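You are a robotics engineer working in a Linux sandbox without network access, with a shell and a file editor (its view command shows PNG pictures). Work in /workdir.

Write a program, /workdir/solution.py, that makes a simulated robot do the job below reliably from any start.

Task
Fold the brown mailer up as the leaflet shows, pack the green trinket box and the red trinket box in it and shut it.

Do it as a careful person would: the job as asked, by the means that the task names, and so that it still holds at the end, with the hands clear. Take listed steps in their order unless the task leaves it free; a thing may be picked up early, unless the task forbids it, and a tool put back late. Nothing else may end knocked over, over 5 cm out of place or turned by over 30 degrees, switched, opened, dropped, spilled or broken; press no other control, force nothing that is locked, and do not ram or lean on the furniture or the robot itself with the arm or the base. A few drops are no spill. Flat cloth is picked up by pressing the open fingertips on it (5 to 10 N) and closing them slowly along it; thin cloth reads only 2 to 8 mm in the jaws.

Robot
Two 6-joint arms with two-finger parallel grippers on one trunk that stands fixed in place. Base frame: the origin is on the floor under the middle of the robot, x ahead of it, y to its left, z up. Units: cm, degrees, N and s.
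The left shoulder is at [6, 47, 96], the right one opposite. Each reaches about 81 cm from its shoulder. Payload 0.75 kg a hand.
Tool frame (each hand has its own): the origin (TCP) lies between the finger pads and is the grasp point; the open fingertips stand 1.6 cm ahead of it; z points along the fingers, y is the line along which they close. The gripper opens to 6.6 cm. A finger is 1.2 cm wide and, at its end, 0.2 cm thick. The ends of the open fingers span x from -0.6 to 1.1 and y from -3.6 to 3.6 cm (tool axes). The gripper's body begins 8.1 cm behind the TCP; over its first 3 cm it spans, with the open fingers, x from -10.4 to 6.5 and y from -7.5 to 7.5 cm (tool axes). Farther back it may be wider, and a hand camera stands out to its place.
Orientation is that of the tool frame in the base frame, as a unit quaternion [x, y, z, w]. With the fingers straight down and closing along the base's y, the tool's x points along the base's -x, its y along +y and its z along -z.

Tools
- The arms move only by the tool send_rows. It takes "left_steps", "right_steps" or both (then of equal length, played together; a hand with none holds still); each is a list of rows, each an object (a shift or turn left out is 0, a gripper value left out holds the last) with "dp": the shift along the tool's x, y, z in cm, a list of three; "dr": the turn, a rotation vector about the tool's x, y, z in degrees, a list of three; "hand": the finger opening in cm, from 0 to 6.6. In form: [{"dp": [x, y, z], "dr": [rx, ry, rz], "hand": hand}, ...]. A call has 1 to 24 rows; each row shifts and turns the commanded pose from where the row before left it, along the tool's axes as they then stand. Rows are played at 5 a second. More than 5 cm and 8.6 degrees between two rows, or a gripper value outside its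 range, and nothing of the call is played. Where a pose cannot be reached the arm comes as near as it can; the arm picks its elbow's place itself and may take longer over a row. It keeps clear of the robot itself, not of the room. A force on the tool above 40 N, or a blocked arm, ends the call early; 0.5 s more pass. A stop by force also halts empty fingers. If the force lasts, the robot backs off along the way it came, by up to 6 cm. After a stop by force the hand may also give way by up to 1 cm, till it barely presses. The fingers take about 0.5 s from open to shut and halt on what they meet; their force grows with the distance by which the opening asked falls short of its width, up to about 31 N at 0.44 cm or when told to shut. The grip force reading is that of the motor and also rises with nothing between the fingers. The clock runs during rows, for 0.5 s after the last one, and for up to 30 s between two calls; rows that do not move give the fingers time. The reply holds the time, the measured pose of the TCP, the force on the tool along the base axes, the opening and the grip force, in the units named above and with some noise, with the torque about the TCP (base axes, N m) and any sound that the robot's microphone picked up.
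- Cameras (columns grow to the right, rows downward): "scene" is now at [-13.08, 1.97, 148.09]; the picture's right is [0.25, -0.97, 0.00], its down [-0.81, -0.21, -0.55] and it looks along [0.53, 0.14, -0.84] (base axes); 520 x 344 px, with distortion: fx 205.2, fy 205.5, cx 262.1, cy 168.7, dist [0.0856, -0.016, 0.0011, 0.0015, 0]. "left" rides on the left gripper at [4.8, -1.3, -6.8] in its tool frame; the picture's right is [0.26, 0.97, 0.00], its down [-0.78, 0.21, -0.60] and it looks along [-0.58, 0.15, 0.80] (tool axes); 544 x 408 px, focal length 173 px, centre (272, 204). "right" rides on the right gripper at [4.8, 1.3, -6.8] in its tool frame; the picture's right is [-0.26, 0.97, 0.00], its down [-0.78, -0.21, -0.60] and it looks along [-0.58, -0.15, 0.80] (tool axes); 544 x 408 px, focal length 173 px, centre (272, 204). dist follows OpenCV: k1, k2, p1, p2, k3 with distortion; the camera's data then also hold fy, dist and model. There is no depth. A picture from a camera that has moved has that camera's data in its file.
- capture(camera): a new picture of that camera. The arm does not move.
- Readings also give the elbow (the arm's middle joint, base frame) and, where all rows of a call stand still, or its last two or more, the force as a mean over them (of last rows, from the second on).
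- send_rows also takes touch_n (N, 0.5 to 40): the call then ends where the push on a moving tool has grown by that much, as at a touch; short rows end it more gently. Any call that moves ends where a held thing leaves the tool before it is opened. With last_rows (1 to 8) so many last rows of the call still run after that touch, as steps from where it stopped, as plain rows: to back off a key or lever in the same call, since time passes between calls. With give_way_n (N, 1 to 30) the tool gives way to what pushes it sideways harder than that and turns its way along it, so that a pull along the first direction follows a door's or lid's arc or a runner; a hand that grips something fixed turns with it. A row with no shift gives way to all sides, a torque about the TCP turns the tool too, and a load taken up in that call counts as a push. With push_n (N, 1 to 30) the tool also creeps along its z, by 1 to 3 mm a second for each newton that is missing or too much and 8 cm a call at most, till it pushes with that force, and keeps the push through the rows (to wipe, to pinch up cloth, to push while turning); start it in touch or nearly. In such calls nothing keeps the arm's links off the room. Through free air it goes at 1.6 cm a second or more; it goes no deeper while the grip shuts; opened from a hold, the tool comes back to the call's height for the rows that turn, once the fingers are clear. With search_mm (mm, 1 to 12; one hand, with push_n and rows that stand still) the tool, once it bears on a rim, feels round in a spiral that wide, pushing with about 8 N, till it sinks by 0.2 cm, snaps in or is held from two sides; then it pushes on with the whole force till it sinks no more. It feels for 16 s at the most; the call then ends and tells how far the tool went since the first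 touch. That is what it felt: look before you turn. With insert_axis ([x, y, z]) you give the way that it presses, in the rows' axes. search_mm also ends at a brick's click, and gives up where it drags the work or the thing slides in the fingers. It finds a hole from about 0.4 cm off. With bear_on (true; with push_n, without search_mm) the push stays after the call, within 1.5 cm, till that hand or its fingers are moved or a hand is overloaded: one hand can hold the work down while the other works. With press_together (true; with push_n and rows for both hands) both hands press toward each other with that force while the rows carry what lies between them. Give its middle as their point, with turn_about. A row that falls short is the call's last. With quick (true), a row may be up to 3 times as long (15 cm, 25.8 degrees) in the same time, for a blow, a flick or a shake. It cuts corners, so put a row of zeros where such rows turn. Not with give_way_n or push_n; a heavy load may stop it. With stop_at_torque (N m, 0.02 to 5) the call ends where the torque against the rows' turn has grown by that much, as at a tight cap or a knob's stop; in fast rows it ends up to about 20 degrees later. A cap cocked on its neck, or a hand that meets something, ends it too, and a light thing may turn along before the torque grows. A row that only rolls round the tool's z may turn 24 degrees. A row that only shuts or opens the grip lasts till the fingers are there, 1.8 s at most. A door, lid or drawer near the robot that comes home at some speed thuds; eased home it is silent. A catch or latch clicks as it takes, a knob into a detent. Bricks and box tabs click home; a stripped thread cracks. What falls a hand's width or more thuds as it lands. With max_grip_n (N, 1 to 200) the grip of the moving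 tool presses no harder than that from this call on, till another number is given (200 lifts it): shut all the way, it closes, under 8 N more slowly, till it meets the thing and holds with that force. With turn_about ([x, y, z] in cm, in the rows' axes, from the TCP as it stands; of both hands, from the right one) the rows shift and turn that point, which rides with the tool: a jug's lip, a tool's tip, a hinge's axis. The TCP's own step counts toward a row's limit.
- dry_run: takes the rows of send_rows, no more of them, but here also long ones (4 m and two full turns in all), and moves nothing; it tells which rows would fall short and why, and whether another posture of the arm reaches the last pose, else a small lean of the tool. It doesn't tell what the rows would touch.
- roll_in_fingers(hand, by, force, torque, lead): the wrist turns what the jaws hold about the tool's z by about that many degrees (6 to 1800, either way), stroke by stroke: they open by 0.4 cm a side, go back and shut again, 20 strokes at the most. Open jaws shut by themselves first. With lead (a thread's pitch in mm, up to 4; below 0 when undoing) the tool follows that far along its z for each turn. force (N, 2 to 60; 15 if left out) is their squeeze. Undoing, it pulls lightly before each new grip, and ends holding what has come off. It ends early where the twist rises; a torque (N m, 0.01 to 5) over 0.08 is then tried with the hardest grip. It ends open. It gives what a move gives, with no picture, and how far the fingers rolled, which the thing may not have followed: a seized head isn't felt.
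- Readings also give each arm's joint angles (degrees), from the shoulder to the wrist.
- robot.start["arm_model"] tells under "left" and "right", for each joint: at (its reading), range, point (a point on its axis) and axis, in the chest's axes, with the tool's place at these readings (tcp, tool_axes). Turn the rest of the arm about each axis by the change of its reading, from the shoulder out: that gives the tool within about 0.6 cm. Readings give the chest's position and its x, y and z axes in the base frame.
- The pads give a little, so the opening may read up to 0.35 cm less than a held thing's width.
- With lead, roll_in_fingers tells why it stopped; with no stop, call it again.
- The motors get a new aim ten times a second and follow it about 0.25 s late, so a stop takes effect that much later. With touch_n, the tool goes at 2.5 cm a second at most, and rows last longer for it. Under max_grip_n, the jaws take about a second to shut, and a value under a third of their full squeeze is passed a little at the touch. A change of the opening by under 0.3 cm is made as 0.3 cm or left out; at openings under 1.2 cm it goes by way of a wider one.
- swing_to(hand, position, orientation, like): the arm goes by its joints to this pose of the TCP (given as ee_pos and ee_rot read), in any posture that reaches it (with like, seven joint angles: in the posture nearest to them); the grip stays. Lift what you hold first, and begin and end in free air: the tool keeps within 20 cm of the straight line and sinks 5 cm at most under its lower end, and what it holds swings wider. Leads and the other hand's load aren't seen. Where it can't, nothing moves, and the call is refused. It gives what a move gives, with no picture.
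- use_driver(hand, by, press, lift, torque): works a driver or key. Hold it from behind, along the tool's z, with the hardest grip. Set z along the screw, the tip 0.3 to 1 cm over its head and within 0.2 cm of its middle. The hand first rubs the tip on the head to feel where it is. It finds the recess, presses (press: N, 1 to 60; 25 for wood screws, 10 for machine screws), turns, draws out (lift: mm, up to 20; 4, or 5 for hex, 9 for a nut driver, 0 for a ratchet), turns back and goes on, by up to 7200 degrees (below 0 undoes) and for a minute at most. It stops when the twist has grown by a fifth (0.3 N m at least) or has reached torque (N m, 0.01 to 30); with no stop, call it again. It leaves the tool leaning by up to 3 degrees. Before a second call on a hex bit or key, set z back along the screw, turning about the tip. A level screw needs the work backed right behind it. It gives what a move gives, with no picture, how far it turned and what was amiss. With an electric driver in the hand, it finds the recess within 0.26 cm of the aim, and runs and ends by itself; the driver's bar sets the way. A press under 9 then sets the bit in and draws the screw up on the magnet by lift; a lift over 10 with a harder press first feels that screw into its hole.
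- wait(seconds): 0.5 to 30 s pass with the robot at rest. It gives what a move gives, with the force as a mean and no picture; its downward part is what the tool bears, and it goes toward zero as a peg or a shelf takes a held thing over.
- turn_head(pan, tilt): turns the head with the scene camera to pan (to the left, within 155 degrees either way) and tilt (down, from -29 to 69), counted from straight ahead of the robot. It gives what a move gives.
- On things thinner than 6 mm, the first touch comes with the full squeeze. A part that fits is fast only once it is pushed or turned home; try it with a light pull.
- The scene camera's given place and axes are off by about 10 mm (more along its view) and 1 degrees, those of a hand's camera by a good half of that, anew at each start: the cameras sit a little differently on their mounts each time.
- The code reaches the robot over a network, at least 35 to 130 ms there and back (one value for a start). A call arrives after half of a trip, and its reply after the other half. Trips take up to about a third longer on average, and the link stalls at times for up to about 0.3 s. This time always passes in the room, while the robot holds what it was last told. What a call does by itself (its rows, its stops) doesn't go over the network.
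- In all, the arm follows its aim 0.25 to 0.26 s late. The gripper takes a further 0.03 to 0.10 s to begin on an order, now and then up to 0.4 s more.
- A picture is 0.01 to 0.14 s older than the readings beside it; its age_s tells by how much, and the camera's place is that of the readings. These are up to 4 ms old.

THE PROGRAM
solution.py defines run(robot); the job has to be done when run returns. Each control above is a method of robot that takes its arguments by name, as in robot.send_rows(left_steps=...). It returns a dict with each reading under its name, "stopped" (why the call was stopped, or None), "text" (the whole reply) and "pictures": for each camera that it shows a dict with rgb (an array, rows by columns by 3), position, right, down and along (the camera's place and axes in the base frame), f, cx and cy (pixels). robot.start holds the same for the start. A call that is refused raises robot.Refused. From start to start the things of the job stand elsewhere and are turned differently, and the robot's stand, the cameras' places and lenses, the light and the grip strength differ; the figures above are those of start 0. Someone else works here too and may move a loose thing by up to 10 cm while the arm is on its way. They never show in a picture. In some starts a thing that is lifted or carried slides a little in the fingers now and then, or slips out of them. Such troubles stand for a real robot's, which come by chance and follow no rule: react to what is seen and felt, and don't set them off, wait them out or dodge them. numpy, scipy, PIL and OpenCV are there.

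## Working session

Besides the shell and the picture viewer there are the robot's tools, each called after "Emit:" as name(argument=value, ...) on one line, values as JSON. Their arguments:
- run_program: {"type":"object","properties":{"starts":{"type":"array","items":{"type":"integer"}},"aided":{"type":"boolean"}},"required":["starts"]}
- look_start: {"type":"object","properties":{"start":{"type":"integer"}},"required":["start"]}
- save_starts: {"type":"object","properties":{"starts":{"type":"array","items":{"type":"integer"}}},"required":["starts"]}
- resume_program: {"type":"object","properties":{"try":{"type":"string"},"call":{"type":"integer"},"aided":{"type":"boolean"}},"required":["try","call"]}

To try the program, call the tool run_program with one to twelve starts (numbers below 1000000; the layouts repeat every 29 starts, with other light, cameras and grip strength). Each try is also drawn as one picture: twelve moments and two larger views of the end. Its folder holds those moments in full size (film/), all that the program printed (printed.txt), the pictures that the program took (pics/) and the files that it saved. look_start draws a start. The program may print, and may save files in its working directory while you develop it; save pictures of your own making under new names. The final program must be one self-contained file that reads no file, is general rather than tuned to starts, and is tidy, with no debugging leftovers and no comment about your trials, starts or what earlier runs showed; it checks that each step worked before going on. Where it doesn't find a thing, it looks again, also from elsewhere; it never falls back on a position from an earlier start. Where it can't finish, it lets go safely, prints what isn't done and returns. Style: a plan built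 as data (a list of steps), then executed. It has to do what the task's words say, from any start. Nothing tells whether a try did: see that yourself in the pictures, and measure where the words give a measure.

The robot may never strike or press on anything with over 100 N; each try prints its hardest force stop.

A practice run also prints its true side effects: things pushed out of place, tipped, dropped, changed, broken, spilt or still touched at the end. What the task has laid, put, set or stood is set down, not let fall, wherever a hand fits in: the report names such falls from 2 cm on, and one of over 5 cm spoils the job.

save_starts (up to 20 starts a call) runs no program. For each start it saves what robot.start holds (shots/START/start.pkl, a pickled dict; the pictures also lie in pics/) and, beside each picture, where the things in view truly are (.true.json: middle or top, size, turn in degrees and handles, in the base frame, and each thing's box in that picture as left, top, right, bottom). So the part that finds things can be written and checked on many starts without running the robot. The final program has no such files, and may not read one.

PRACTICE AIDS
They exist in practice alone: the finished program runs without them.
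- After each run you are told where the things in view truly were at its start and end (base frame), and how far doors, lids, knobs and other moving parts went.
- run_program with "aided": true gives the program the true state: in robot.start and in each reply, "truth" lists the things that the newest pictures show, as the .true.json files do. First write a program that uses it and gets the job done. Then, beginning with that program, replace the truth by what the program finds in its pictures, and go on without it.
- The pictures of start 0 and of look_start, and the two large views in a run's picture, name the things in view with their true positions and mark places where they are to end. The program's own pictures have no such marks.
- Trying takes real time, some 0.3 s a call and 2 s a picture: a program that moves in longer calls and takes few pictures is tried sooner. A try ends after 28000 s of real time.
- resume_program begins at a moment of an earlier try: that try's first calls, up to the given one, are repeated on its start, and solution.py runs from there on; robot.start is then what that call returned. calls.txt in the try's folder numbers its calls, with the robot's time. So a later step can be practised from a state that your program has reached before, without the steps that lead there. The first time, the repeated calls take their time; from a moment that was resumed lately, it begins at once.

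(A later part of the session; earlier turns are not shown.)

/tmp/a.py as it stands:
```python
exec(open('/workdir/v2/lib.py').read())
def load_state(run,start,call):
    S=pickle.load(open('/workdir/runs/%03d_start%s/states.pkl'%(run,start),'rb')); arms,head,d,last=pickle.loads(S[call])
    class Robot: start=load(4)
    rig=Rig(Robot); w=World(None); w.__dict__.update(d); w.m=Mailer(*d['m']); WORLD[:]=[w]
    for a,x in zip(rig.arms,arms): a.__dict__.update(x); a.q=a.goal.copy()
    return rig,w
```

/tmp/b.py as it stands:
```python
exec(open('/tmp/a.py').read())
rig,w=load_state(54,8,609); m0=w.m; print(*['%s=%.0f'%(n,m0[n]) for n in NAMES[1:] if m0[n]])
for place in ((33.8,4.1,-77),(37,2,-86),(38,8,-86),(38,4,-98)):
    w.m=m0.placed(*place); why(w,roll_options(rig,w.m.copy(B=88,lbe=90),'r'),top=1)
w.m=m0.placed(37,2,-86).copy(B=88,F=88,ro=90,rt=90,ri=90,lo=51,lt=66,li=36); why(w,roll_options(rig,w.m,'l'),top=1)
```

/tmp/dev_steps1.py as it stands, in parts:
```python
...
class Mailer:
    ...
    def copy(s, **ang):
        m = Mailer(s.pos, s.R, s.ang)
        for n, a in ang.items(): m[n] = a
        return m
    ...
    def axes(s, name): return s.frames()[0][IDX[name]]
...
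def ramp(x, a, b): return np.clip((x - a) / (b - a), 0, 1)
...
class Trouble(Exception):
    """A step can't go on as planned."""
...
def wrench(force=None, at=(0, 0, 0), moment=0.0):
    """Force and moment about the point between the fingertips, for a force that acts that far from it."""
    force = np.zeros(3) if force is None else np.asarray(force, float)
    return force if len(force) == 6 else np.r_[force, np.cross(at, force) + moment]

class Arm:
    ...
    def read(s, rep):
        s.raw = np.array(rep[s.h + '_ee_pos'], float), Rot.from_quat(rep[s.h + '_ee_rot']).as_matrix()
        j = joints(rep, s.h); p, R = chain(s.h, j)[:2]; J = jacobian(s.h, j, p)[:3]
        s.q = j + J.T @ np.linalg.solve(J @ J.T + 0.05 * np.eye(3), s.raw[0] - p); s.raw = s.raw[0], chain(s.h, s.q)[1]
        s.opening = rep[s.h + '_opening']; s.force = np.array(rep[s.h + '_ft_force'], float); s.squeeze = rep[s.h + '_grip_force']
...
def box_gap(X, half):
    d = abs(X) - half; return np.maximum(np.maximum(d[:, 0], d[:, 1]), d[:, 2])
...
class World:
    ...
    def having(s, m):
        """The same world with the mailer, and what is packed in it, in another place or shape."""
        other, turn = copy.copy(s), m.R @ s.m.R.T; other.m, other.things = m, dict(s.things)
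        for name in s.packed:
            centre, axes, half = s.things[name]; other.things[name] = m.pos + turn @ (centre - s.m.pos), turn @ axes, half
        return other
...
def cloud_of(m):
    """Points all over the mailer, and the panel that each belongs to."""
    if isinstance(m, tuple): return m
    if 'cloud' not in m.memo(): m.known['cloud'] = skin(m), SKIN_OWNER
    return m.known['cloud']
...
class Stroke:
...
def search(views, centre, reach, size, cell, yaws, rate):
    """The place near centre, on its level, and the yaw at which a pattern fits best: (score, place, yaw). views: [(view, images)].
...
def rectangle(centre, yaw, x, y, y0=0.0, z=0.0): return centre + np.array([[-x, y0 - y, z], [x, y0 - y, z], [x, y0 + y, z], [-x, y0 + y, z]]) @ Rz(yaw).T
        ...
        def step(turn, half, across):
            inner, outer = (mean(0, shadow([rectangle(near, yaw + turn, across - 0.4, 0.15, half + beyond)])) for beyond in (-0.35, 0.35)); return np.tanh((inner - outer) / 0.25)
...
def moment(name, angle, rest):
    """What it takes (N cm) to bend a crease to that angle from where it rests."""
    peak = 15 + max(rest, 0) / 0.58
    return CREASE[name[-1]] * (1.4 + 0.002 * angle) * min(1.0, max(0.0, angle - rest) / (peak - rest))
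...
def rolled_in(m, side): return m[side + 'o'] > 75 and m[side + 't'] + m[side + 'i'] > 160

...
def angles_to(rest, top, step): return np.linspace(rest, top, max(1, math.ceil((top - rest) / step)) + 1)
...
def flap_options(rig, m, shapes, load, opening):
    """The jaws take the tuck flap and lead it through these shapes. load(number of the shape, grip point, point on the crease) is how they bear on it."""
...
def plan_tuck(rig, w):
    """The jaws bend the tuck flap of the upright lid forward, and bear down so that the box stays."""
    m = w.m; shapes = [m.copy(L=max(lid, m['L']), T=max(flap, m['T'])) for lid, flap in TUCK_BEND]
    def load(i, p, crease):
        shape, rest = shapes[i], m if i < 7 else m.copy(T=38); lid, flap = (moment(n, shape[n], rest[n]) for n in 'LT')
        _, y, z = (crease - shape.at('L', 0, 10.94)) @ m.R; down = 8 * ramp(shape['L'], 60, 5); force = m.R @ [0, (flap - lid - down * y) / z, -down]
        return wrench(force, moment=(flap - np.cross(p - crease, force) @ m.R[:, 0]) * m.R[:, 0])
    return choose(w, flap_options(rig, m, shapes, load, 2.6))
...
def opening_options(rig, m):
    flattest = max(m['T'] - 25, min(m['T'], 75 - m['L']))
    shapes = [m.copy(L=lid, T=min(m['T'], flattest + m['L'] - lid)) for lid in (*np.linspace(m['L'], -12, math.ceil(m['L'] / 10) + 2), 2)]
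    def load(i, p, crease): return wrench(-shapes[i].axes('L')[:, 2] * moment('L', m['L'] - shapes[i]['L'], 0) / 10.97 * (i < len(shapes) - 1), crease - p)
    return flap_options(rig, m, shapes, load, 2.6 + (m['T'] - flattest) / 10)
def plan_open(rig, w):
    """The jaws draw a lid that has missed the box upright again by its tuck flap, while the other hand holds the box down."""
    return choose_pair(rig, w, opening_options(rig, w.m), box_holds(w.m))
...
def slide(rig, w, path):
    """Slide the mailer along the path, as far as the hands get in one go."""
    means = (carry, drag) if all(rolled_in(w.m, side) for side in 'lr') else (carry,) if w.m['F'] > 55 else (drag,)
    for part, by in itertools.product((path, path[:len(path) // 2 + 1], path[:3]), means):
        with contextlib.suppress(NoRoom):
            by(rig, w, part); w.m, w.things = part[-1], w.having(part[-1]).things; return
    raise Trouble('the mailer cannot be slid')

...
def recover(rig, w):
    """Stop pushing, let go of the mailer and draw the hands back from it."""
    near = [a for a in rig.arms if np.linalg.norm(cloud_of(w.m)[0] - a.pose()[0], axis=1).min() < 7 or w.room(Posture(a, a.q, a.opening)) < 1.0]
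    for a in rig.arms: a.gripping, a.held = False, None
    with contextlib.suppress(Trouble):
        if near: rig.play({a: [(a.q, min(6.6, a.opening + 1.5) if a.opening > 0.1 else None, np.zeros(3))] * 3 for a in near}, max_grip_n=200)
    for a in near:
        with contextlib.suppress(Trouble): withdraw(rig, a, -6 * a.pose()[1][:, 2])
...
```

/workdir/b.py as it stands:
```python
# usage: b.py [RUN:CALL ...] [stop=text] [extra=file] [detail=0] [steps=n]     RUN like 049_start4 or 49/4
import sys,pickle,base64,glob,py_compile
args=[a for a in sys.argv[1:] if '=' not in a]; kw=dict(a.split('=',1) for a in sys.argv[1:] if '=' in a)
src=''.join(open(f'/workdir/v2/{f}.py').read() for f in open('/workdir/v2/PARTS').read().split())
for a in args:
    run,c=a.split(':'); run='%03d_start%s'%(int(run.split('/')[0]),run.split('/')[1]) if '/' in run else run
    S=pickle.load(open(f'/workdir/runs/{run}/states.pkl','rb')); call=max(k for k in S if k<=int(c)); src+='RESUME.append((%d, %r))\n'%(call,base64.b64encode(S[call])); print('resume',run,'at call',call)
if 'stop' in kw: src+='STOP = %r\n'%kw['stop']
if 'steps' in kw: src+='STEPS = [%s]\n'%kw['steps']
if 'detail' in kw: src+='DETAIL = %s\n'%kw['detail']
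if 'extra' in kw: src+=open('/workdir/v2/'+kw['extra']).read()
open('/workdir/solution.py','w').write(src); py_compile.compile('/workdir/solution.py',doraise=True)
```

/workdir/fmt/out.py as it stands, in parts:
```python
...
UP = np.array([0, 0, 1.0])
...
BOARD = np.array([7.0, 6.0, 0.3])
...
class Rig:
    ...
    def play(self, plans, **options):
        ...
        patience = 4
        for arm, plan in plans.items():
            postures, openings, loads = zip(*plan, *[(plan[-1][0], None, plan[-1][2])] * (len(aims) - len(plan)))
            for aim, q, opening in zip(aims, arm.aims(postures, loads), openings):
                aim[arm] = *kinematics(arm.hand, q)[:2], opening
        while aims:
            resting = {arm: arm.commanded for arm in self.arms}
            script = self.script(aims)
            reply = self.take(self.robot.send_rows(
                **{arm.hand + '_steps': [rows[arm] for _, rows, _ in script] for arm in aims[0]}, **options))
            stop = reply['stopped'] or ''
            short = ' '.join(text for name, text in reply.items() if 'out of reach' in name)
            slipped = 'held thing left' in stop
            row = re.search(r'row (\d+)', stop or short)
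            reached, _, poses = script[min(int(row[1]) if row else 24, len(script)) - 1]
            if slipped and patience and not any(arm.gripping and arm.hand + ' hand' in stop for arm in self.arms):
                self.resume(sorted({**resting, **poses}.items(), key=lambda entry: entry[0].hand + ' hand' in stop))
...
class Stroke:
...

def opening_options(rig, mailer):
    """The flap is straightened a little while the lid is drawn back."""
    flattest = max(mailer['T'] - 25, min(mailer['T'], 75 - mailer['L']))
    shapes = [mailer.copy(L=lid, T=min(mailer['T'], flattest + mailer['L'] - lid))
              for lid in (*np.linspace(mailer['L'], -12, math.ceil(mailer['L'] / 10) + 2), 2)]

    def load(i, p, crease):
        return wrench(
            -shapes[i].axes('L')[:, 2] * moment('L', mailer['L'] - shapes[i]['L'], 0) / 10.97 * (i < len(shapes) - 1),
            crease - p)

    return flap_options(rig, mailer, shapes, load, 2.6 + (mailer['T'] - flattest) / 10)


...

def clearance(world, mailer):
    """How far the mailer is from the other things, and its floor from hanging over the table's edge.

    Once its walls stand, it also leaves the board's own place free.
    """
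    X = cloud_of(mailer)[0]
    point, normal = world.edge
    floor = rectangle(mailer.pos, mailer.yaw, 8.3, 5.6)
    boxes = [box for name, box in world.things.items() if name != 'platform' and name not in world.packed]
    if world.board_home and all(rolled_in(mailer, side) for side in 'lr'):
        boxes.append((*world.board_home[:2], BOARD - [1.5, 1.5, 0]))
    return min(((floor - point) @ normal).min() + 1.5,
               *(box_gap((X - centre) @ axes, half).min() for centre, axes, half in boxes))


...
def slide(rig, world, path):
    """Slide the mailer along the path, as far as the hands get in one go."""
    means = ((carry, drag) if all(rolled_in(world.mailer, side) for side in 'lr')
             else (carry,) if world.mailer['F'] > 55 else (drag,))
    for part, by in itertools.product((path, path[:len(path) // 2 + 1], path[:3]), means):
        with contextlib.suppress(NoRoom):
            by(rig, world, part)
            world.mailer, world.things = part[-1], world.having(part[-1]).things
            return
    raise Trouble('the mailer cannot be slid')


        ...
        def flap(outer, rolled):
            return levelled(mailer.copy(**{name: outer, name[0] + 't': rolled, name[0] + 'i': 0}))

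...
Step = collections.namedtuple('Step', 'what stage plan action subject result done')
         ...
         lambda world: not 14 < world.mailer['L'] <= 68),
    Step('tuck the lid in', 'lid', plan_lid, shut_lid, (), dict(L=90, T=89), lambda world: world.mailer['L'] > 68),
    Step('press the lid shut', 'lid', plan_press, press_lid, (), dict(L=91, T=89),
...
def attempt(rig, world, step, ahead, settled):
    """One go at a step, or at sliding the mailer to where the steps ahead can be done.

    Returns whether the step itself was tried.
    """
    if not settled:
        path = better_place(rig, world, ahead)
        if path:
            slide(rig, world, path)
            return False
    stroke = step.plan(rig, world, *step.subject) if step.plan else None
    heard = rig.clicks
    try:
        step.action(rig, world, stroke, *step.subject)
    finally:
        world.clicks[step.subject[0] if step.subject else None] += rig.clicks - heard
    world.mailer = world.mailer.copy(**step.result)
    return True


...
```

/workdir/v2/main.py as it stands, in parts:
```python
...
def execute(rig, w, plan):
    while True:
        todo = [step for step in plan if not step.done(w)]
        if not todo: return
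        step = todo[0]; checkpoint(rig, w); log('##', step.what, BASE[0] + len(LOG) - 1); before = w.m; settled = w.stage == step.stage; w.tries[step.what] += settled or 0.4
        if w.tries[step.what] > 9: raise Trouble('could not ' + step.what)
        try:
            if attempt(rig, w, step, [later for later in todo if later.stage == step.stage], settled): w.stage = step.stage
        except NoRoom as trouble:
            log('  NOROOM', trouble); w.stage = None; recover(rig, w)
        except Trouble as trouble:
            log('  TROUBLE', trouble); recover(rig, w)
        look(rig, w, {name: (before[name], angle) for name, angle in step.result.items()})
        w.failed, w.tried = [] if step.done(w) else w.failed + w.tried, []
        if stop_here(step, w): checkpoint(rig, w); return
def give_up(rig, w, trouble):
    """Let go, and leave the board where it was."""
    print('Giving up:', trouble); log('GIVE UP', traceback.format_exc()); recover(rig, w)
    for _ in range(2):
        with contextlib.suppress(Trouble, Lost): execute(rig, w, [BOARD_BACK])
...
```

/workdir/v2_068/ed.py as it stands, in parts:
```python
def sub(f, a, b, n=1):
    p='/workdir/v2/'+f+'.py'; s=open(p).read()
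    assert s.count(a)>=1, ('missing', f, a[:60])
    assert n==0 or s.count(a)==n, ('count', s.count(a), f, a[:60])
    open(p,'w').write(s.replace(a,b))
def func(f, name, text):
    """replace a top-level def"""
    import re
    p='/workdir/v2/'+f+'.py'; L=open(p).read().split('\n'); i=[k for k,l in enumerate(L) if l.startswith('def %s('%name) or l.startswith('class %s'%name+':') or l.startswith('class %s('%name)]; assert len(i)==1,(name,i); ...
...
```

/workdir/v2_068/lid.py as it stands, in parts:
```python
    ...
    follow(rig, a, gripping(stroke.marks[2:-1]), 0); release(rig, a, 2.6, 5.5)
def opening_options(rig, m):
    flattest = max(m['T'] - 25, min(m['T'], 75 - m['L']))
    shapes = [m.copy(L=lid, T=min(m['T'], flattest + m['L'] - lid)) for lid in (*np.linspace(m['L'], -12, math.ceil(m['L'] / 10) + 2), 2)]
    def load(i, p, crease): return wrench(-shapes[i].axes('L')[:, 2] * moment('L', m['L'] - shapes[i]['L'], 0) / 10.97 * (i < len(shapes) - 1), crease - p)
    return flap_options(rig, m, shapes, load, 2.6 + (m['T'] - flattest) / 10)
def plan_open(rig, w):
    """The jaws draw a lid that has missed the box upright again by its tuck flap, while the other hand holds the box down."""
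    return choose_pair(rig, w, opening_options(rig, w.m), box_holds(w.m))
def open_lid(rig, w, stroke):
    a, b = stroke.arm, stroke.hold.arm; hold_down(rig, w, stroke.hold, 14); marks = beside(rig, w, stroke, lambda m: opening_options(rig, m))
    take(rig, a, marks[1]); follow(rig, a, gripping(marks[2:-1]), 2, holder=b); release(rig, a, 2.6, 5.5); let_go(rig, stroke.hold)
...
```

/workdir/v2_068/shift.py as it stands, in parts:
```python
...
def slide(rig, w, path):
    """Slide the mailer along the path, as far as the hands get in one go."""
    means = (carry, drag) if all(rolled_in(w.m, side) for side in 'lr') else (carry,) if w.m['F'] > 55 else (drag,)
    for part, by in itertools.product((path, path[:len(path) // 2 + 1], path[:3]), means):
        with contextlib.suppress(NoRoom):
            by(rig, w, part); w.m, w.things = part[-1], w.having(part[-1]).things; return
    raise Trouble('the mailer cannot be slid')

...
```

```bash
cd /workdir && sed -n 1,13p v2/pack.py | cut -c1-260; grep -n -A12 'def stray' v2/pack.py | cut -c1-240 | head -8; python3 b.py 069_start85:1028 steps=2; cp /tmp/r85.py fmt/r85.py
```

```text
COLOURS = 'green', 'red'
def yaw_of(axes): return math.degrees(math.atan2(axes[1, 0], axes[0, 0]))
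def in_mailer(w, p): return bool((abs((p - w.m.pos) @ w.m.R)[:2] < [6.5, 4.5]).all())
def ground_under(w, p):
    """The height of what a trinket box at p stands on."""
    centre, axes, half = w.things['board']
    return TABLE_Z + (THICK if in_mailer(w, p) else 2 * half[2] * (abs((p - centre) @ axes) < half)[:2].all())
def spot_trinket(w, name, v, near, reach, **options):
    """How well a view shows a trinket box near a place, and that box."""
    for reach in (reach, 1.5): score, near, yaw = find_trinket(v, name, np.r_[near[:2], ground_under(w, near) + 2 * TRINKET[2]], reach, **options)
    log('    trinket', name, '%.2f' % score, against_truth(w, name, near - TRINKET[2] * UP, yaw))
    return score, (near - TRINKET[2] * UP, Rz(yaw), TRINKET)
117:def stray(w, name):
118-    """The shift that takes a packed trinket box from under the lid's wings and tuck flap. It is zero if the box is clear of them."""
119-    centre, axes, half = w.things[name]; x, y, _ = (centre - w.m.pos) @ w.m.R; wide, deep, _ = abs(w.m.R.T @ axes) @ half
120-    over = np.array([abs(x) + wide - 6.45, deep - y - 4.65, 0])
121-    return w.m.R @ (np.maximum(over + 0.8, 0) * [-np.sign(x), 1, 0]) * (over.max() > 0)
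122-def lid_has_room(w): return w.m['L'] > 14 or not any(stray(w, name).any() for name in w.packed)
123-def nudge_options(rig, w):
124-    name = max(w.packed, key=lambda name: np.linalg.norm(stray(w, name))); m, (centre, _, half), shift = w.m, w.things[name], stray(w, name)
resume 069_start85 at call 1028
```

Emit:
resume_program(try="069_start85", call=1028, aided=true)

```text
start 85: the program ran to its end; ended at 1775 s after 74 calls; force stops 0; side effects: parcel board was pushed out of place; picture: runs/072_start85/film.png
truly, at the start (base frame, cm): brown mailer middle [30.4, 13.5, 74.1], turned -66.0 degrees; green trinket box middle [50.6, 1.9, 75.7], turned -74.0 degrees; brown mailer inside top [30.8, 13.7, 74.3], turned -66.0 degrees; red trinket box middle [52.6, -5.2, 75.7], turned -74.0 degrees; brown mailer left lid wing middle [41.7, 28.7, 74.1], turned to 0.0 degrees (shut 90.0, open 0.0); mailer leaflet middle [62.9, 48.3, 87.3], turned -37.0 degrees; brown mailer right inner wall middle [37.4, -1.9, 74.1], turned to 0.0 degrees (shut 90.0, open 0.0); brown mailer tuck flap middle [52.4, 23.5, 74.1], turned to -0.0 degrees (shut 90.0, open 0.0); brown mailer right wall top middle [36.2, 0.8, 74.1], turned to 0.0 degrees (shut 90.0, open 0.0); brown mailer lid middle [45.4, 20.3, 74.1], turned to -0.0 degrees (shut 90.0, open 0.0); brown mailer right front ear middle [27.3, 0.6, 74.1], turned to -0.0 degrees (shut 90.0, open 0.0); brown mailer left back ear middle [33.5, 26.4, 74.1], turned to 0.0 degrees (shut 90.0, open 0.0); brown mailer right outer wall middle [35.0, 3.5, 74.1], turned to -0.0 degrees (shut 90.0, open 0.0); brown mailer back wall middle [38.0, 17.0, 74.1], turned to -0.0 degrees (shut 90.0, open 0.0);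 goods board middle [51.6, -1.7, 74.3], turned -74.0 degrees; brown mailer right back ear middle [42.2, 7.4, 74.1], turned to 0.0 degrees (shut 90.0, open 0.0)
truly, at the end (base frame, cm): mailer leaflet middle [62.9, 48.3, 87.3], turned -37.0 degrees; brown mailer right wall top middle [38.1, -5.9, 79.4], turned to 90.8 degrees (shut 90.0, open 0.0); brown mailer right outer wall middle [38.2, -6.2, 76.8], turned to 89.5 degrees (shut 90.0, open 0.0); brown mailer left wall top middle [33.9, 9.6, 79.5], turned to 90.2 degrees (shut 90.0, open 0.0); brown mailer right inner wall middle [38.0, -5.6, 76.8], turned to 88.5 degrees (shut 90.0, open 0.0); goods board middle [56.0, -19.8, 74.3], turned -75.0 degrees; brown mailer left outer wall middle [33.8, 9.9, 76.8], turned to 89.5 degrees (shut 90.0, open 0.0); brown mailer left inner wall middle [34.0, 9.2, 76.8], turned to 89.1 degrees (shut 90.0, open 0.0)
truly, parts that move: brown mailer left lid wing turns from 90 (shut) to 0 (open) degrees: 0 at the start, 0 to 172 on the way, 90.8 at the end; brown mailer right inner wall turns from 90 (shut) to 0 (open) degrees: 0 at the start, 0 to 110.4 on the way, 88.5 at the end; brown mailer tuck flap turns from 90 (shut) to 0 (open) degrees: -0 at the start, -0.3 to 136.2 on the way, 88.5 at the end; brown mailer right wall top turns from 90 (shut) to 0 (open) degrees: 0 at the start, -0.4 to 98.6 on the way, 90.8 at the end; brown mailer lid turns from 90 (shut) to 0 (open) degrees: -0 at the start, -0.4 to 91.1 on the way, 91 at the end; brown mailer right front ear turns from 90 (shut) to 0 (open) degrees: -0 at the start, -74.7 to 171.6 on the way, 89.5 at the end; brown mailer left back ear turns from 90 (shut) to 0 (open) degrees: 0 at the start, 0 to 172 on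 the way, 89.5 at the end; brown mailer right outer wall turns from 90 (shut) to 0 (open) degrees: -0 at the start, -0.1 to 90.5 on the way, 89.5 at the end
Not done: put the board back
```

```bash
cd /workdir && cut -c1-170 runs/072_start85/out.txt; grep -n 'SURE *=' v2/*.py | cut -c1-120
```

```text
## fold the tuck flap 1030
  plan left cost 0.0 gap 1.00 z[0.2 0.0 -1.0] x[-1.0 0.0 -0.2] 
    grip l1038 [-0.1 5.7 18.4] e[-1 1 0] F[8 4 5] o0.2 g33 B=90 F=90 lbe=90 lw=91 lo=90 lt=90 rbe=90 rfe=90 ri=88 rw=92 ro=90 rt=91 |38.9 2.4 -74
    f x[0 0 0] l1039 [-0.1 5.6 18.3] e[-1 0 0] F[-4 -1 9] o0.2 g33 
    f x[0 0 0] l1040 [-0.1 4.3 18.2] e[-1 1 -1] F[4 2 7] o0.2 g33 L=5 T=10
    f x[0 0 0] l1041 [0.0 3.2 17.9] e[0 1 -1] F[4 -1 7] o0.2 g33 L=9 T=22 |38.9 2.4 -73
    f x[0 0 0] l1042 [0.0 2.9 17.6] e[0 3 -1] F[0 -3 8] o0.2 g33 T=38
    f x[0 0 0] l1043 [0.0 2.5 17.2] e[0 1 -1] F[1 -2 8] o0.2 g33 T=52
    f x[0 0 0] l1044 [0.0 2.4 16.7] e[0 2 0] F[2 -1 7] o0.2 g33 T=68 |38.9 2.4 -74
    f x[0 0 0] l1045 [0.0 2.4 16.3] e[0 2 0] F[-3 -1 8] o0.2 g33 T=81
    f x[0 0 0] l1046 [0.0 2.8 17.0] e[0 2 -1] F[0 -1 4] o0.2 g33 L=7 T=62 |39.0 2.4 -73
    f x[0 0 0] l1047 [-0.1 3.7 17.7] e[-1 0 -1] F[-1 0 5] o0.2 g33 L=4 T=42
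  => B=90 F=90 lbe=90 li=89 lw=91 lo=90 lt=90 rbe=90 rfe=90 ri=88 rw=92 ro=90 rt=91 T=40 |39.0 2.3 -73 | fit 0.0 0.0 0.0 [197, 264, 194] 
    trinket green 1.61 err [0.0 -0.1 0.0] -2 in mailer [-3.2 0.4 1.3] 0 tilt 0
    trinket green 1.70 err [-0.1 0.4 0.0] -0 in mailer [-3.2 0.4 1.3] 0 tilt 0
    trinket red 1.87 err [0.1 -0.1 0.0] -0 in mailer [3.1 0.4 1.3] 0 tilt 0
    trinket red 1.84 err [0.0 0.3 0.0] 2 in mailer [3.1 0.4 1.3] 0 tilt 0
## tuck the lid in 1056
  plan left cost 0.2 gap 1.00 z[0.3 -0.2 -0.9] x[-0.9 -0.1 -0.3] 
    f x[0 0 0] l1068 [0.0 6.1 18.5] e[0 0 -1] F[8 5 0] o4.6 g0 L=2
    f x[0 0 0] l1069 [0.1 3.7 18.2] e[1 -3 2] F[7 4 0] o4.6 g0 L=7 |38.0 1.9 -74
    f x[0 1 0] l1070 [0.0 2.7 17.3] e[0 -1 2] F[6 4 3] o4.6 g0 L=9 T=56
    f x[0 1 -1] l1071 [0.0 2.1 16.5] e[0 0 2] F[8 2 4] o4.6 g0 L=11 T=70
    f x[0 1 -1] l1072 [-0.1 2.0 15.5] e[-1 2 0] F[0 -1 6] o4.6 g1 T=89
    f x[0 0 -1] l1073 [-0.2 1.9 14.8] e[-2 1 0] F[3 0 6] o4.6 g1 L=13 T=100 |38.1 2.2 -74
    f x[1 0 -1] l1074 [-0.1 2.0 14.0] e[-1 0 -2] F[-2 -4 6] o4.6 g1 L=15 T=115
    f x[1 1 -1] l1075 [-0.1 2.0 13.5] e[-1 2 -2] F[-1 -1 6] o3.2 g2 L=10 T=130
    glance T=128 | fit 0.1 0.0 0.8 [129, 117, 205] 
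    seen L 11 T 125
    f x[0 0 0] l1079 [-0.1 0.7 12.8] e[-1 3 0] F[5 3 2] o3.3 g2 L=15 T=134 |36.7 1.8 -74
    f x[0 0 0] l1080 [-0.2 -0.5 12.2] e[-2 2 3] F[4 2 1] o3.3 g2 L=24
    f x[2 0 -1] l1081 [-0.2 -1.7 10.9] e[-2 1 2] F[4 2 0] o3.3 g2 L=36 T=136 |36.4 1.7 -75
    glance  | fit 1.1 0.4 1.2 [53, 106, 148] L+8 T-26 WRONG
    seen L 44 T 111
    f x[0 0 0] l1085 [-0.1 -2.0 10.1] e[-1 3 4] F[2 1 4] o3.3 g3 L=44 |36.2 1.8 -75
    f x[1 0 -1] l1086 [0.0 -2.8 8.9] e[0 0 2] F[-1 0 5] o3.3 g3 L=55 T=134
    f x[1 0 -2] l1087 [0.0 -3.2 7.9] e[0 0 1] F[-1 0 4] o3.3 g3 L=62
    f x[1 0 -2] l1088 [0.2 -3.2 7.4] e[2 1 4] F[-1 0 3] o3.3 g3 L=67 |36.4 1.6 -75
    f x[1 0 -2] l1089 [-0.2 -3.9 7.1] e[-2 -2 0] F[1 -1 0] o4.7 g2 L=69 T=109 |36.4 1.9 -75
    f x[1 0 -2] l1090 [-0.3 -4.2 7.5] e[-3 2 0] F[1 0 0] o5.6 g1 T=103
    f x[2 0 -1] l1091 [-0.4 -4.6 7.8] e[-4 3 -1] F[-3 1 3] o6.2 g1 L=71 |36.2 2.0 -75
    f x[2 0 -1] l1092 [-0.1 -5.0 6.9] e[-1 1 1] F[0 1 4] o6.2 g1 L=80 T=98 |36.2 1.8 -75
    f x[2 0 -1] l1093 [-0.1 -5.1 5.9] e[-1 2 2] F[2 1 6] o6.2 g0 L=88 T=91
    press l1094 [-0.2 -5.2 5.6] e[-2 0 -1] F[-3 1 10] o6.2 g1 L=91 T=88 |36.0 1.8 -75
  => B=91 F=89 lbe=90 li=89 lw=91 lo=90 lt=90 L=91 rbe=90 rfe=90 ri=88 rw=92 ro=90 rt=91 T=88 |36.0 1.8 -75 | fit 0.0 -0.1 0.2 [184, 197, 207] L-4 T+7 
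END calls 72 real 1609 s cpu 13 s
```

```bash
cd /workdir && sed -n 1028,1092p runs/069_start85/calls.txt | tr '\n' ';' | sed 's/send_rows/r/g; s/ s / /g'; echo; echo; sed -n 1028,1070p runs/072_start85/calls.txt | tr '\n' ';' | sed 's/send_rows/r/g; s/ s / /g'; echo; ls runs/069_start85/pics | grep png | sort -n | awk -F_ '$1>1060&&$1<1130' | tr '\n' ' '; grep -n 'SURE' v2/*.py | head -3 | cut -c1-150;  awk '/^## fold the tuck/,/^## tuck/' runs/068_start81/out.txt | cut -c1-150; awk '/^## fold the tuck/,/^## tuck/' runs/066_start64/out.txt | cut -c1-150
```

```text
1028 1682.7 capture;1029 1689.7 r;1030 1693.0 r;1031 1693.8 r;1032 1694.7 r;1033 1695.5 r;1034 1695.6 capture;1035 1697.3 r;1036 1698.1 r;1037 1698.9 r;1038 1699.7 r;1039 1700.5 r;1040 1701.5 r;1041 1702.5 r;1042 1703.6 r;1043 1704.9 r;1044 1706.1 r;1045 1707.4 r;1046 1708.6 r;1047 1709.7 r;1048 1711.1 r;1049 1712.5 r;1050 1713.8 r;1051 1714.7 r;1052 1716.3 r;1053 1719.0 r;1054 1719.8 r;1055 1723.2 r;1056 1723.3 capture;1057 1723.4 capture;1058 1723.6 capture;1059 1736.9 r;1060 1739.9 r;1061 1740.7 r;1062 1741.5 r;1063 1742.2 r;1064 1743.0 r;1065 1743.1 capture;1066 1744.5 r;1067 1745.5 r;1068 1746.4 r;1069 1752.5 r;1070 1755.3 r;1071 1756.1 r;1072 1757.7 r;1073 1758.5 r;1074 1759.4 r;1075 1760.6 r;1076 1761.4 r;1077 1762.2 r;1078 1764.0 r;1079 1765.8 r;1080 1772.0 r;1081 1775.0 r;1082 1781.0 r;1083 1783.8 r;1084 1783.9 capture;1085 1784.0 capture;1086 1784.2 capture;1087 1792.3 r;1088 1794.4 r;1089 1795.1 r;1090 1795.9 r;1091 1796.0 capture;1092 1797.2 r;

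1028 1682.7 capture;1029 1683.8 wait;1030 1683.8 capture;1031 1687.3 r;1032 1690.6 r;1033 1691.3 r;1034 1691.4 capture;1035 1693.2 r;1036 1694.0 r;1037 1694.7 r;1038 1695.7 r;1039 1696.7 r;1040 1697.9 r;1041 1699.1 r;1042 1700.2 r;1043 1701.4 r;1044 1702.6 r;1045 1703.9 r;1046 1705.3 r;1047 1706.8 r;1048 1708.0 r;1049 1708.9 r;1050 1710.5 r;1051 1713.7 r;1052 1717.0 r;1053 1717.8 r;1054 1717.8 capture;1055 1718.0 capture;1056 1718.1 capture;1057 1725.7 r;1058 1727.8 r;1059 1728.5 r;1060 1729.3 r;1061 1730.1 r;1062 1730.2 capture;1063 1731.3 r;1064 1732.1 r;1065 1732.9 r;1066 1733.7 r;1067 1734.5 r;1068 1735.3 r;1069 1736.7 r;1070 1737.7 r;
1063_left.png 1064_right.png 1065_scene.png 1071_scene.png 1093_left.png 1094_right.png 1095_scene.png 1102_scene.png 1121_left.png 1122_right.png 1123_scene.png 1128_scene.png v2/pack.py:17:        boxes = [box for score, box in (spot_trinket(w, name, v, w.m.pos, 6) for v in views if v.arm) if score > SURE and in_mailer(w, b
v2/pack.py:44:        if score > SURE or (score > 0.7 and set_in_mailer and np.linalg.norm(box[0] - expected) < 1.2):
v2/pack.py:53:SURE, GRASP_DEPTH = 1.3, 1.25
## fold the tuck flap 934
  plan left cost 0.0 gap 1.00 z[0.2 0.0 -1.0] x[-1.0 0.0 -0.2] 
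    grip l944 [0.1 5.9 18.3] e[1 2 -1] F[9 5 1] o0.2 g32 
    f x[0 0 0] l945 [0.1 5.8 18.2] e[1 1 -1] F[7 3 7] o0.2 g32 
    f x[0 0 0] l946 [0.1 4.3 18.1] e[1 2 -1] F[6 1 5] o0.2 g32 
    f x[0 0 0] l947 [0.1 3.1 17.8] e[1 0 -1] F[5 0 4] o0.2 g32 
    f x[0 0 0] l948 [-0.1 2.9 17.2] e[-1 2 -4] F[-2 -1 5] o0.2 g32 
    f x[0 0 0] l949 [-0.1 2.5 16.7] e[-1 1 -4] F[2 0 6] o0.2 g32 
    f x[0 0 0] l950 [-0.1 2.3 16.2] e[-1 1 -4] F[0 -2 7] o0.2 g32 
    f x[0 0 0] l951 [-0.1 2.3 15.8] e[-1 2 -4] F[-4 -1 6] o0.2 g32 
    f x[0 0 0] l952 [-0.1 3.0 16.6] e[-1 3 -4] F[0 -1 3] o0.2 g32 
    f x[0 0 0] l953 [-0.1 3.7 17.4] e[-1 1 -3] F[0 -1 3] o0.2 g32 
  => F=90 B=90 L=6 T=34 lfe=90 lbe=90 lo=90 lt=90 li=90 lw=89 rfe=90 rbe=90 ro=90 rt=90 ri=90 rw=90 |39.8 2.9 -75 [245, 294, 122]
    trinket green 1.73 [39.0 6.0 75.4] 104
    trinket green 1.78 [38.8 6.2 75.4] 106
    trinket red 1.87 [40.7 -0.1 75.4] 99
    trinket red 1.88 [40.6 -0.1 75.4] 100
## tuck the lid in 962
## fold the tuck flap 903
  plan left cost 0.0 gap 1.00 z[0.2 0.0 -1.0] x[-1.0 0.0 -0.2] 
    grip l911 [-0.1 5.6 18.3] e[-1 -1 -1] F[2 1 0] o0.2 g33 
    f x[0 0 0] l912 [0.0 5.6 18.3] e[0 0 -1] F[4 3 5] o0.2 g34 
    f x[0 0 0] l913 [0.0 4.3 18.2] e[0 1 -1] F[4 1 6] o0.2 g33 
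    f x[0 0 0] l914 [0.0 3.2 17.9] e[0 1 0] F[6 0 5] o0.2 g33 
    f x[0 0 0] l915 [-0.1 2.8 17.4] e[-1 2 -2] F[-1 0 7] o0.2 g33 
    f x[0 0 0] l916 [-0.1 2.4 17.0] e[-1 1 -2] F[1 -1 6] o0.2 g33 
    f x[0 0 0] l917 [-0.1 2.2 16.4] e[-1 0 -3] F[0 -1 6] o0.2 g33 
    f x[0 0 0] l918 [-0.2 2.2 16.0] e[-2 0 -3] F[-3 0 8] o0.2 g33 
    f x[0 0 0] l919 [-0.1 2.6 16.8] e[-1 -1 -3] F[0 -1 3] o0.2 g33 
    f x[0 0 0] l920 [-0.1 3.5 17.5] e[-1 -2 -2] F[-1 -1 4] o0.2 g32 
  => F=90 B=90 L=3 T=35 lfe=90 lbe=90 lo=90 lt=90 li=90 lw=90 rfe=90 rbe=90 ro=90 rt=90 ri=90 rw=90 |38.0 2.8 -78 [231, 277, 195]
## tuck the lid in 928
```

```bash
cd /workdir && cat > /tmp/tb.py <<'E'
exec(open('/tmp/a.py').read())
import re,glob
BENDS={82:TUCK_BEND, 94:((0,0),(5,11),(8,24),(8,39),(8,54),(8,69),(8,82),(8,94),(6,71),(3,49)), 104:((0,0),(5,11),(8,24),(8,39),(8,54),(8,69),(8,82),(8,93),(8,104),(6,80),(3,55))}
for d in sorted(glob.glob('/workdir/runs/06[68]_start*'))[::2]:
    run,s=map(int,re.findall(r'(\d+)_start(\d+)',d)[0]); txt=open(d+'/out.txt').read(); c=int(re.search(r'## fold the tuck flap (\d+)',txt)[1]); rig,w=load_state(run,s,c); out=[]
    for k,TUCK_BEND in BENDS.items():
        try: st=plan_tuck(rig,w); out.append('%d: %s c%.1f g%.1f side%.1f'%(k,st.arm.h[0],st.cost,st.gap,(st.marks[1].R[:,2]@w.m.R)[0]))
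        except NoRoom: out.append('%d: none'%k)
    floor=rectangle(w.m.pos,w.m.yaw,8.3,5.6); print(run,s,fmt(w.m.pos[:2]),'%.0f'%w.m.yaw,'edge %.1f'%((floor-w.edge[0])@w.edge[1]).min(),*out,sep=' | ')
rig,w=load_state(69,85,1028); floor=rectangle(w.m.pos,w.m.yaw,8.3,5.6); print(w.edge,((floor-w.edge[0])@w.edge[1]).min())
E
cd /tmp && time python3 /tmp/tb.py; cd /workdir; sed -n '/^def strokes/,/^def choose_pair/p' v2/plan.py | cut -c1-260
```

```text
66 | 58 | 37.3 1.1 | -64 | edge 4.8 | 82: l c0.0 g1.0 side0.2 | 94: r c2.2 g0.4 side-0.8 | 104: r c3.1 g0.1 side-0.8
66 | 60 | 37.7 1.8 | -84 | edge 3.6 | 82: l c0.2 g1.0 side0.3 | 94: none | 104: none
66 | 62 | 39.0 3.4 | -68 | edge 2.5 | 82: l c0.0 g1.0 side0.2 | 94: r c2.7 g0.4 side-0.8 | 104: r c3.6 g0.1 side-0.8
66 | 64 | 36.8 2.6 | -79 | edge -0.4 | 82: l c0.0 g1.0 side0.2 | 94: none | 104: none
66 | 66 | 37.4 4.2 | -76 | edge 0.0 | 82: l c0.0 g1.0 side0.2 | 94: r c2.5 g0.4 side-0.8 | 104: r c3.4 g0.1 side-0.8
66 | 68 | 37.4 2.0 | -73 | edge -0.2 | 82: l c0.0 g1.0 side0.2 | 94: r c2.6 g0.4 side-0.8 | 104: r c3.5 g0.1 side-0.8
68 | 70 | 37.8 3.5 | -76 | edge 1.1 | 82: l c0.0 g1.0 side0.2 | 94: r c3.1 g0.4 side-0.8 | 104: r c3.9 g0.1 side-0.8
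68 | 72 | 35.5 3.6 | -79 | edge -0.8 | 82: l c0.0 g1.0 side0.2 | 94: none | 104: none
68 | 74 | 38.1 1.8 | -63 | edge 5.7 | 82: l c0.0 g1.0 side0.2 | 94: r c2.5 g0.4 side-0.8 | 104: r c3.4 g0.1 side-0.8
68 | 76 | 39.0 2.9 | -67 | edge 1.7 | 82: l c0.0 g1.0 side0.2 | 94: r c2.6 g0.4 side-0.8 | 104: r c3.5 g0.1 side-0.8
68 | 78 | 36.4 2.3 | -72 | edge 3.6 | 82: l c0.0 g1.0 side0.2 | 94: r c2.4 g0.4 side-0.8 | 104: r c3.2 g0.1 side-0.8
68 | 80 | 38.1 4.1 | -66 | edge 1.9 | 82: l c0.0 g1.0 side0.2 | 94: r c3.2 g0.4 side-0.8 | 104: r c4.0 g0.1 side-0.8
(array([ 42.79, -15.62,  74.  ]), array([0.72, 0.69, 0.  ])) 0.30044620131555816
def strokes(w, options, other=None, least=-0.25, limit=9.0):
    """The strokes that are within reach and clear, cheapest first. options: (cost, arm, function that gives the marks, the strain in that cost)."""
    ready = []
    for n, (cost, a, make, counted) in enumerate(sorted(options, key=lambda option: option[0])):
        while ready and ready[0][0] <= cost: yield heapq.heappop(ready)[2]
        if cost > limit: break
        marks = make(); joints = joints_for(a, marks)
        if joints is None: continue
        cost += max(map(strain, joints)) - counted + 0.35 * sum(h == a.h and np.trace(R.T @ marks[-1].R) > 2.995 for h, R in w.failed); gap, postures = 1.0, []
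        for k, q in list(zip(marks, joints))[::-1]:
            postures.insert(0, Posture(a, q, k.opening)); gap = min(gap, w.room(postures[0], cloud_of(k.m), k.touch, None if k.alone else other, least))
            if gap < least: break
        else:
            cost += tightness(gap); heapq.heappush(ready, (cost, n, Stroke(a, marks, postures, cost, gap)))
    yield from (stroke for cost, _, stroke in sorted(ready) if cost <= limit)
def choose(w, options, **limits):
    for stroke in strokes(w, options, **limits): return stroke
    raise NoRoom('there is no room for the hand')
def choose_beside(rig, w, a, options):
    """The stroke for one hand while the other one stays where it is."""
    b = rig.other(a); holder = Posture(b, b.q, b.opening)
    found = itertools.islice(strokes(w, [o for o in options if o[1] is a], sweep([holder]), least=-0.9, limit=16), 5); best = None
    for stroke in found:
        if best and stroke.cost > best.cost: break
        stroke.cost += 3 * max(0, -stroke.leeway(b, holder))
        if not best or stroke.cost < best.cost: best = stroke
    if best is None: raise NoRoom('there is no room for the hand')
    return best
def choose_pair(rig, w, options, holders, in_step=False, least=-0.25):
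real	0m14.646s
user	0m14.515s
sys	0m0.161s
```

```bash
cd /workdir && grep -n 'def angles_to' -A2 v2/*.py | cut -c1-220; python3 - <<'E'
exec(open('/workdir/v2/ed.py').read())
func('lid','opening_options','''def opening_options(rig, m):
    flattest = max(m['T'] - 25, min(m['T'], 75 - m['L'])); back = -4 - 8 * ramp(m['L'], 10, 40)
    shapes = [m.copy(L=lid, T=min(m['T'], flattest + m['L'] - lid)) for lid in np.linspace(m['L'], back, math.ceil(m['L'] / 10) + 2)]
    if m['T'] < 45: shapes += [m.copy(L=back, T=flap) for flap in np.linspace(m['T'], 90 - back, 6)[1:]] + [m.copy(L=back / 2, T=70)]
    shapes.append(m.copy(L=2, T=max(m['T'], 47)))
    def load(i, p, crease):
        shape = shapes[i]; lid, flap = moment('L', m['L'] - shape['L'], 0), moment('T', shape['T'], m['T'])
        return wrench(-shape.axes('L')[:, 2] * (lid + flap) / 10.97, crease - p, flap * m.R[:, 0]) * (i < len(shapes) - 1)
    return flap_options(rig, m, shapes, load, 2.6 + (m['T'] - flattest) / 10)
''')
sub('lid','''"""The jaws draw a lid that has missed the box upright again by its tuck flap, while the other hand holds the box down."""''','''"""While the other hand holds the box down, the jaws draw the lid upright by its tuck flap, and bend that further if it stands too straight."""''')
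sub('steps','''        Step('tuck the lid in',''','''        Step('bend the tuck flap further', 'lid', plan_open, open_lid, (), dict(L=2, T=47),
             lambda w: w.m['T'] - w.m['L'] > 33 or w.m['L'] > 14 or w.tries['bend the tuck flap further'] > 3),
        Step('tuck the lid in',''')
func('shift','clearance','''def edge_room(w, m):
    """How much farther the mailer's floor may go toward the table's edge."""
    point, normal = w.edge; return ((rectangle(m.pos, m.yaw, 8.3, 5.6) - point) @ normal).min() + 1.5
def clearance(w, m):
    """How far the mailer is from the other things and from the table's edge. Once its walls stand, it also leaves the board's own place free."""
    X = cloud_of(m)[0]; boxes = [box for name, box in w.things.items() if name != 'platform' and name not in w.packed]
    if w.board_home and all(rolled_in(m, side) for side in 'lr'): boxes.append((*w.board_home[:2], BOARD - [1.5, 1.5, 0]))
    return min(edge_room(w, m), *(box_gap((X - centre) @ axes, half).min() for centre, axes, half in boxes))
''')
sub('shift','''    """Slide the mailer along the path, as far as the hands get in one go."""''','''    """Slide the mailer along the path, as far as the hands get in one go. Returns whether they find room for it."""''')
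sub('shift','''w.having(part[-1]).things; return
    raise Trouble('the mailer cannot be slid')''','''w.having(part[-1]).things; return True
    return False''')
sub('main','''        if path:
            slide(rig, w, path); return False''','''        if path and slide(rig, w, path): return False''')
sub('main','''before = w.m; settled = w.stage == step.stage; w.tries''','''before = w.m
        if step.plan is plan_lid and edge_room(w, w.m) < 0.3: w.stage = None
        settled = w.stage == step.stage; w.tries''')
sub('main','''    print('Giving up:', trouble); log('GIVE UP', traceback.format_exc()); recover(rig, w)''','''    print('Giving up:', trouble); log('GIVE UP', traceback.format_exc()); recover(rig, w)
    if isinstance(trouble, Lost): w.lid_down = False''')
E
cat v2/ed.py | head -12; cat > v2/x_short.py <<'E'
TUCK_BEND = (0, 0), (5, 11), (9, 24), (12, 39), (15, 54), (18, 63), (21, 70), (14, 52), (7, 34)
E
cat > /tmp/tb.py <<'E'
exec(open('/tmp/a.py').read())
import re,glob
for d in sorted(glob.glob('/workdir/runs/06[68]_start*')):
    run,s=map(int,re.findall(r'(\d+)_start(\d+)',d)[0]); txt=open(d+'/out.txt').read(); c=int(re.search(r'## tuck the lid in (\d+)',txt)[1]); rig,w=load_state(run,s,c); out=[]; m=w.m
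    for L,T in ((6,33),(50,33),(50,58)):
        w.m=m.copy(L=L,T=T)
        try: st=plan_open(rig,w); out.append('%s c%.1f g%.1f s%.1f'%(st.arm.h[0],st.cost,st.gap,(st.marks[1].R[:,2]@w.m.R)[0]))
        except NoRoom: out.append('none')
    print(run,s,fmt(w.m.pos[:2]),'%.0f'%w.m.yaw,'edge %.1f'%edge_room(w,m),*out,sep=' | ')
E
cd /tmp && time python3 /tmp/tb.py
```

```text
v2/fold.py:114:def angles_to(rest, top, step): return np.linspace(rest, top, max(1, math.ceil((top - rest) / step)) + 1)
v2/fold.py-115-def ear_options(rig, m, ear):
v2/fold.py-116-    front, sx, fast = ear[1] == 'f', hand_of(ear), bool(held_fast(m)); wall = lambda t: {'F': max(86, m['F'])} if front else {'B': m['B'] + (min(m['B'], 18) - m['B']) * ramp(t, 100, 175) * (not fast)}
def sub(f, a, b, n=1):
    p='/workdir/v2/'+f+'.py'; s=open(p).read()
    assert s.count(a)>=1, ('missing', f, a[:60])
    assert n==0 or s.count(a)==n, ('count', s.count(a), f, a[:60])
    open(p,'w').write(s.replace(a,b))
def func(f, name, text):
    """replace a top-level def"""
    import re
    p='/workdir/v2/'+f+'.py'; L=open(p).read().split('\n'); i=[k for k,l in enumerate(L) if l.startswith('def %s('%name) or l.startswith('class %s'%name+':') or l.startswith('class %s('%name)]; assert len(i)==1,(name,i); i=i[0]; j=i+1
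    while j<len(L) and (L[j].startswith(' ') or L[j]=='' and j+1<len(L) and L[j+1].startswith(' ')): j+=1
    L[i:j]=text.strip('\n').split('\n') if text.strip() else []; open(p,'w').write('\n'.join(L))
66 | 58 | 37.7 1.2 | -62 | edge 6.8 | l c1.0 g1.0 s0.3 | r c4.6 g0.5 s-0.6 | r c3.9 g0.8 s-0.6
66 | 59 | 40.0 3.9 | -70 | edge 4.1 | l c1.0 g1.0 s0.3 | r c6.2 g0.5 s-0.8 | r c4.8 g0.8 s-0.8
66 | 60 | 37.9 2.3 | -83 | edge 5.6 | l c1.0 g1.0 s0.3 | none | r c7.6 g-0.1 s-0.9
66 | 61 | 37.5 2.0 | -84 | edge 5.3 | l c1.0 g1.0 s0.3 | none | r c7.1 g-0.0 s-0.9
66 | 62 | 39.5 3.4 | -68 | edge 4.4 | l c1.0 g1.0 s0.3 | r c6.6 g0.3 s-0.8 | r c4.8 g0.8 s-0.8
66 | 63 | 37.1 3.1 | -79 | edge 1.0 | l c1.0 g1.0 s0.3 | none | r c5.9 g0.3 s-0.9
66 | 64 | 38.0 2.8 | -78 | edge 2.1 | l c1.0 g1.0 s0.3 | none | r c6.1 g0.4 s-0.9
66 | 65 | 35.6 1.9 | -78 | edge 4.0 | l c1.0 g1.0 s0.3 | none | r c6.3 g0.3 s-0.9
66 | 66 | 37.5 4.6 | -75 | edge 1.9 | l c1.0 g1.0 s0.3 | none | r c5.0 g0.5 s-0.8
66 | 67 | 38.1 3.6 | -79 | edge 2.1 | l c1.0 g1.0 s0.3 | none | r c5.7 g0.4 s-0.9
66 | 68 | 37.9 2.4 | -72 | edge 2.0 | l c1.0 g1.0 s0.3 | r c7.1 g0.3 s-0.8 | r c4.7 g0.8 s-0.8
66 | 69 | 37.5 3.5 | -85 | edge 1.7 | l c1.0 g1.0 s0.3 | none | r c7.5 g-0.0 s-0.9
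68 | 70 | 37.7 3.6 | -77 | edge 2.6 | l c1.0 g1.0 s0.3 | none | r c5.9 g0.4 s-0.9
68 | 71 | 38.7 4.4 | -77 | edge 3.4 | l c1.0 g1.0 s0.3 | none | r c5.4 g0.5 s-0.8
68 | 72 | 35.6 3.5 | -79 | edge 0.7 | l c1.0 g1.0 s0.3 | none | r c7.3 g-0.0 s-0.9
68 | 73 | 39.5 1.4 | -61 | edge 8.2 | l c1.0 g1.0 s0.3 | r c4.5 g0.5 s-0.6 | r c3.9 g0.8 s-0.6
68 | 74 | 38.1 1.9 | -62 | edge 7.3 | l c1.0 g1.0 s0.3 | r c4.9 g0.5 s-0.8 | r c4.1 g0.8 s-0.6
68 | 75 | 38.3 0.7 | -62 | edge 6.1 | l c1.0 g1.0 s0.3 | r c4.6 g0.5 s-0.6 | r c3.9 g0.8 s-0.6
68 | 76 | 39.8 3.3 | -66 | edge 4.1 | l c1.0 g1.0 s0.3 | r c5.2 g0.5 s-0.8 | r c4.3 g0.8 s-0.8
68 | 77 | 36.5 5.4 | -73 | edge 3.2 | l c1.0 g1.0 s0.3 | none | r c5.7 g0.4 s-0.9
68 | 78 | 36.8 2.6 | -72 | edge 5.6 | l c1.0 g1.0 s0.3 | r c6.2 g0.5 s-0.8 | r c5.6 g0.4 s-0.8
68 | 79 | 34.8 3.0 | -78 | edge 4.9 | l c1.0 g1.0 s0.3 | none | r c6.6 g0.0 s-0.9
68 | 80 | 38.2 4.4 | -66 | edge 3.7 | l c1.0 g1.0 s0.3 | r c5.7 g0.4 s-0.8 | r c4.2 g0.8 s-0.8
68 | 81 | 39.8 2.9 | -75 | edge 3.4 | l c1.0 g1.0 s0.3 | none | r c4.4 g0.8 s-0.8
real	1m8.468s
user	1m8.241s
sys	0m0.304s
```

```bash
cd /workdir && python3 - <<'E'
exec(open('/workdir/v2/ed.py').read())
func('lid','opening_options','''def opening_options(rig, m):
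    flattest = max(m['T'] - 25, min(m['T'], 75 - m['L']))
    if m['L'] > 14: angles = [(lid, min(m['T'], flattest + m['L'] - lid)) for lid in (*np.linspace(m['L'], -12, math.ceil(m['L'] / 10) + 2), 2)]
    else: angles = [(m['L'], m['T']), *((-4, flap) for flap in angles_to(m['T'], 94, 13)), (-2, 70), (2, 47)]
    shapes = [m.copy(L=lid, T=flap) for lid, flap in angles]
    def load(i, p, crease):
        shape = shapes[i]; lid, flap = moment('L', m['L'] - shape['L'], 0), moment('T', shape['T'], m['T'])
        return wrench(-shape.axes('L')[:, 2] * (lid + flap) / 10.97, crease - p, flap * m.R[:, 0]) * (i < len(shapes) - 1)
    return flap_options(rig, m, shapes, load, 2.6 + (m['T'] - flattest) / 10)
''')
sub('lid','''"""While the other hand holds the box down, the jaws draw the lid upright by its tuck flap, and bend that further if it stands too straight."""''','''"""While the other hand holds the box down, the jaws take the tuck flap. They draw a lid that has missed the box upright again, or else bend the flap further."""''')
E
python3 b.py 069_start85:1028 steps=3 extra=x_short.py
```

```text
resume 069_start85 at call 1028
```

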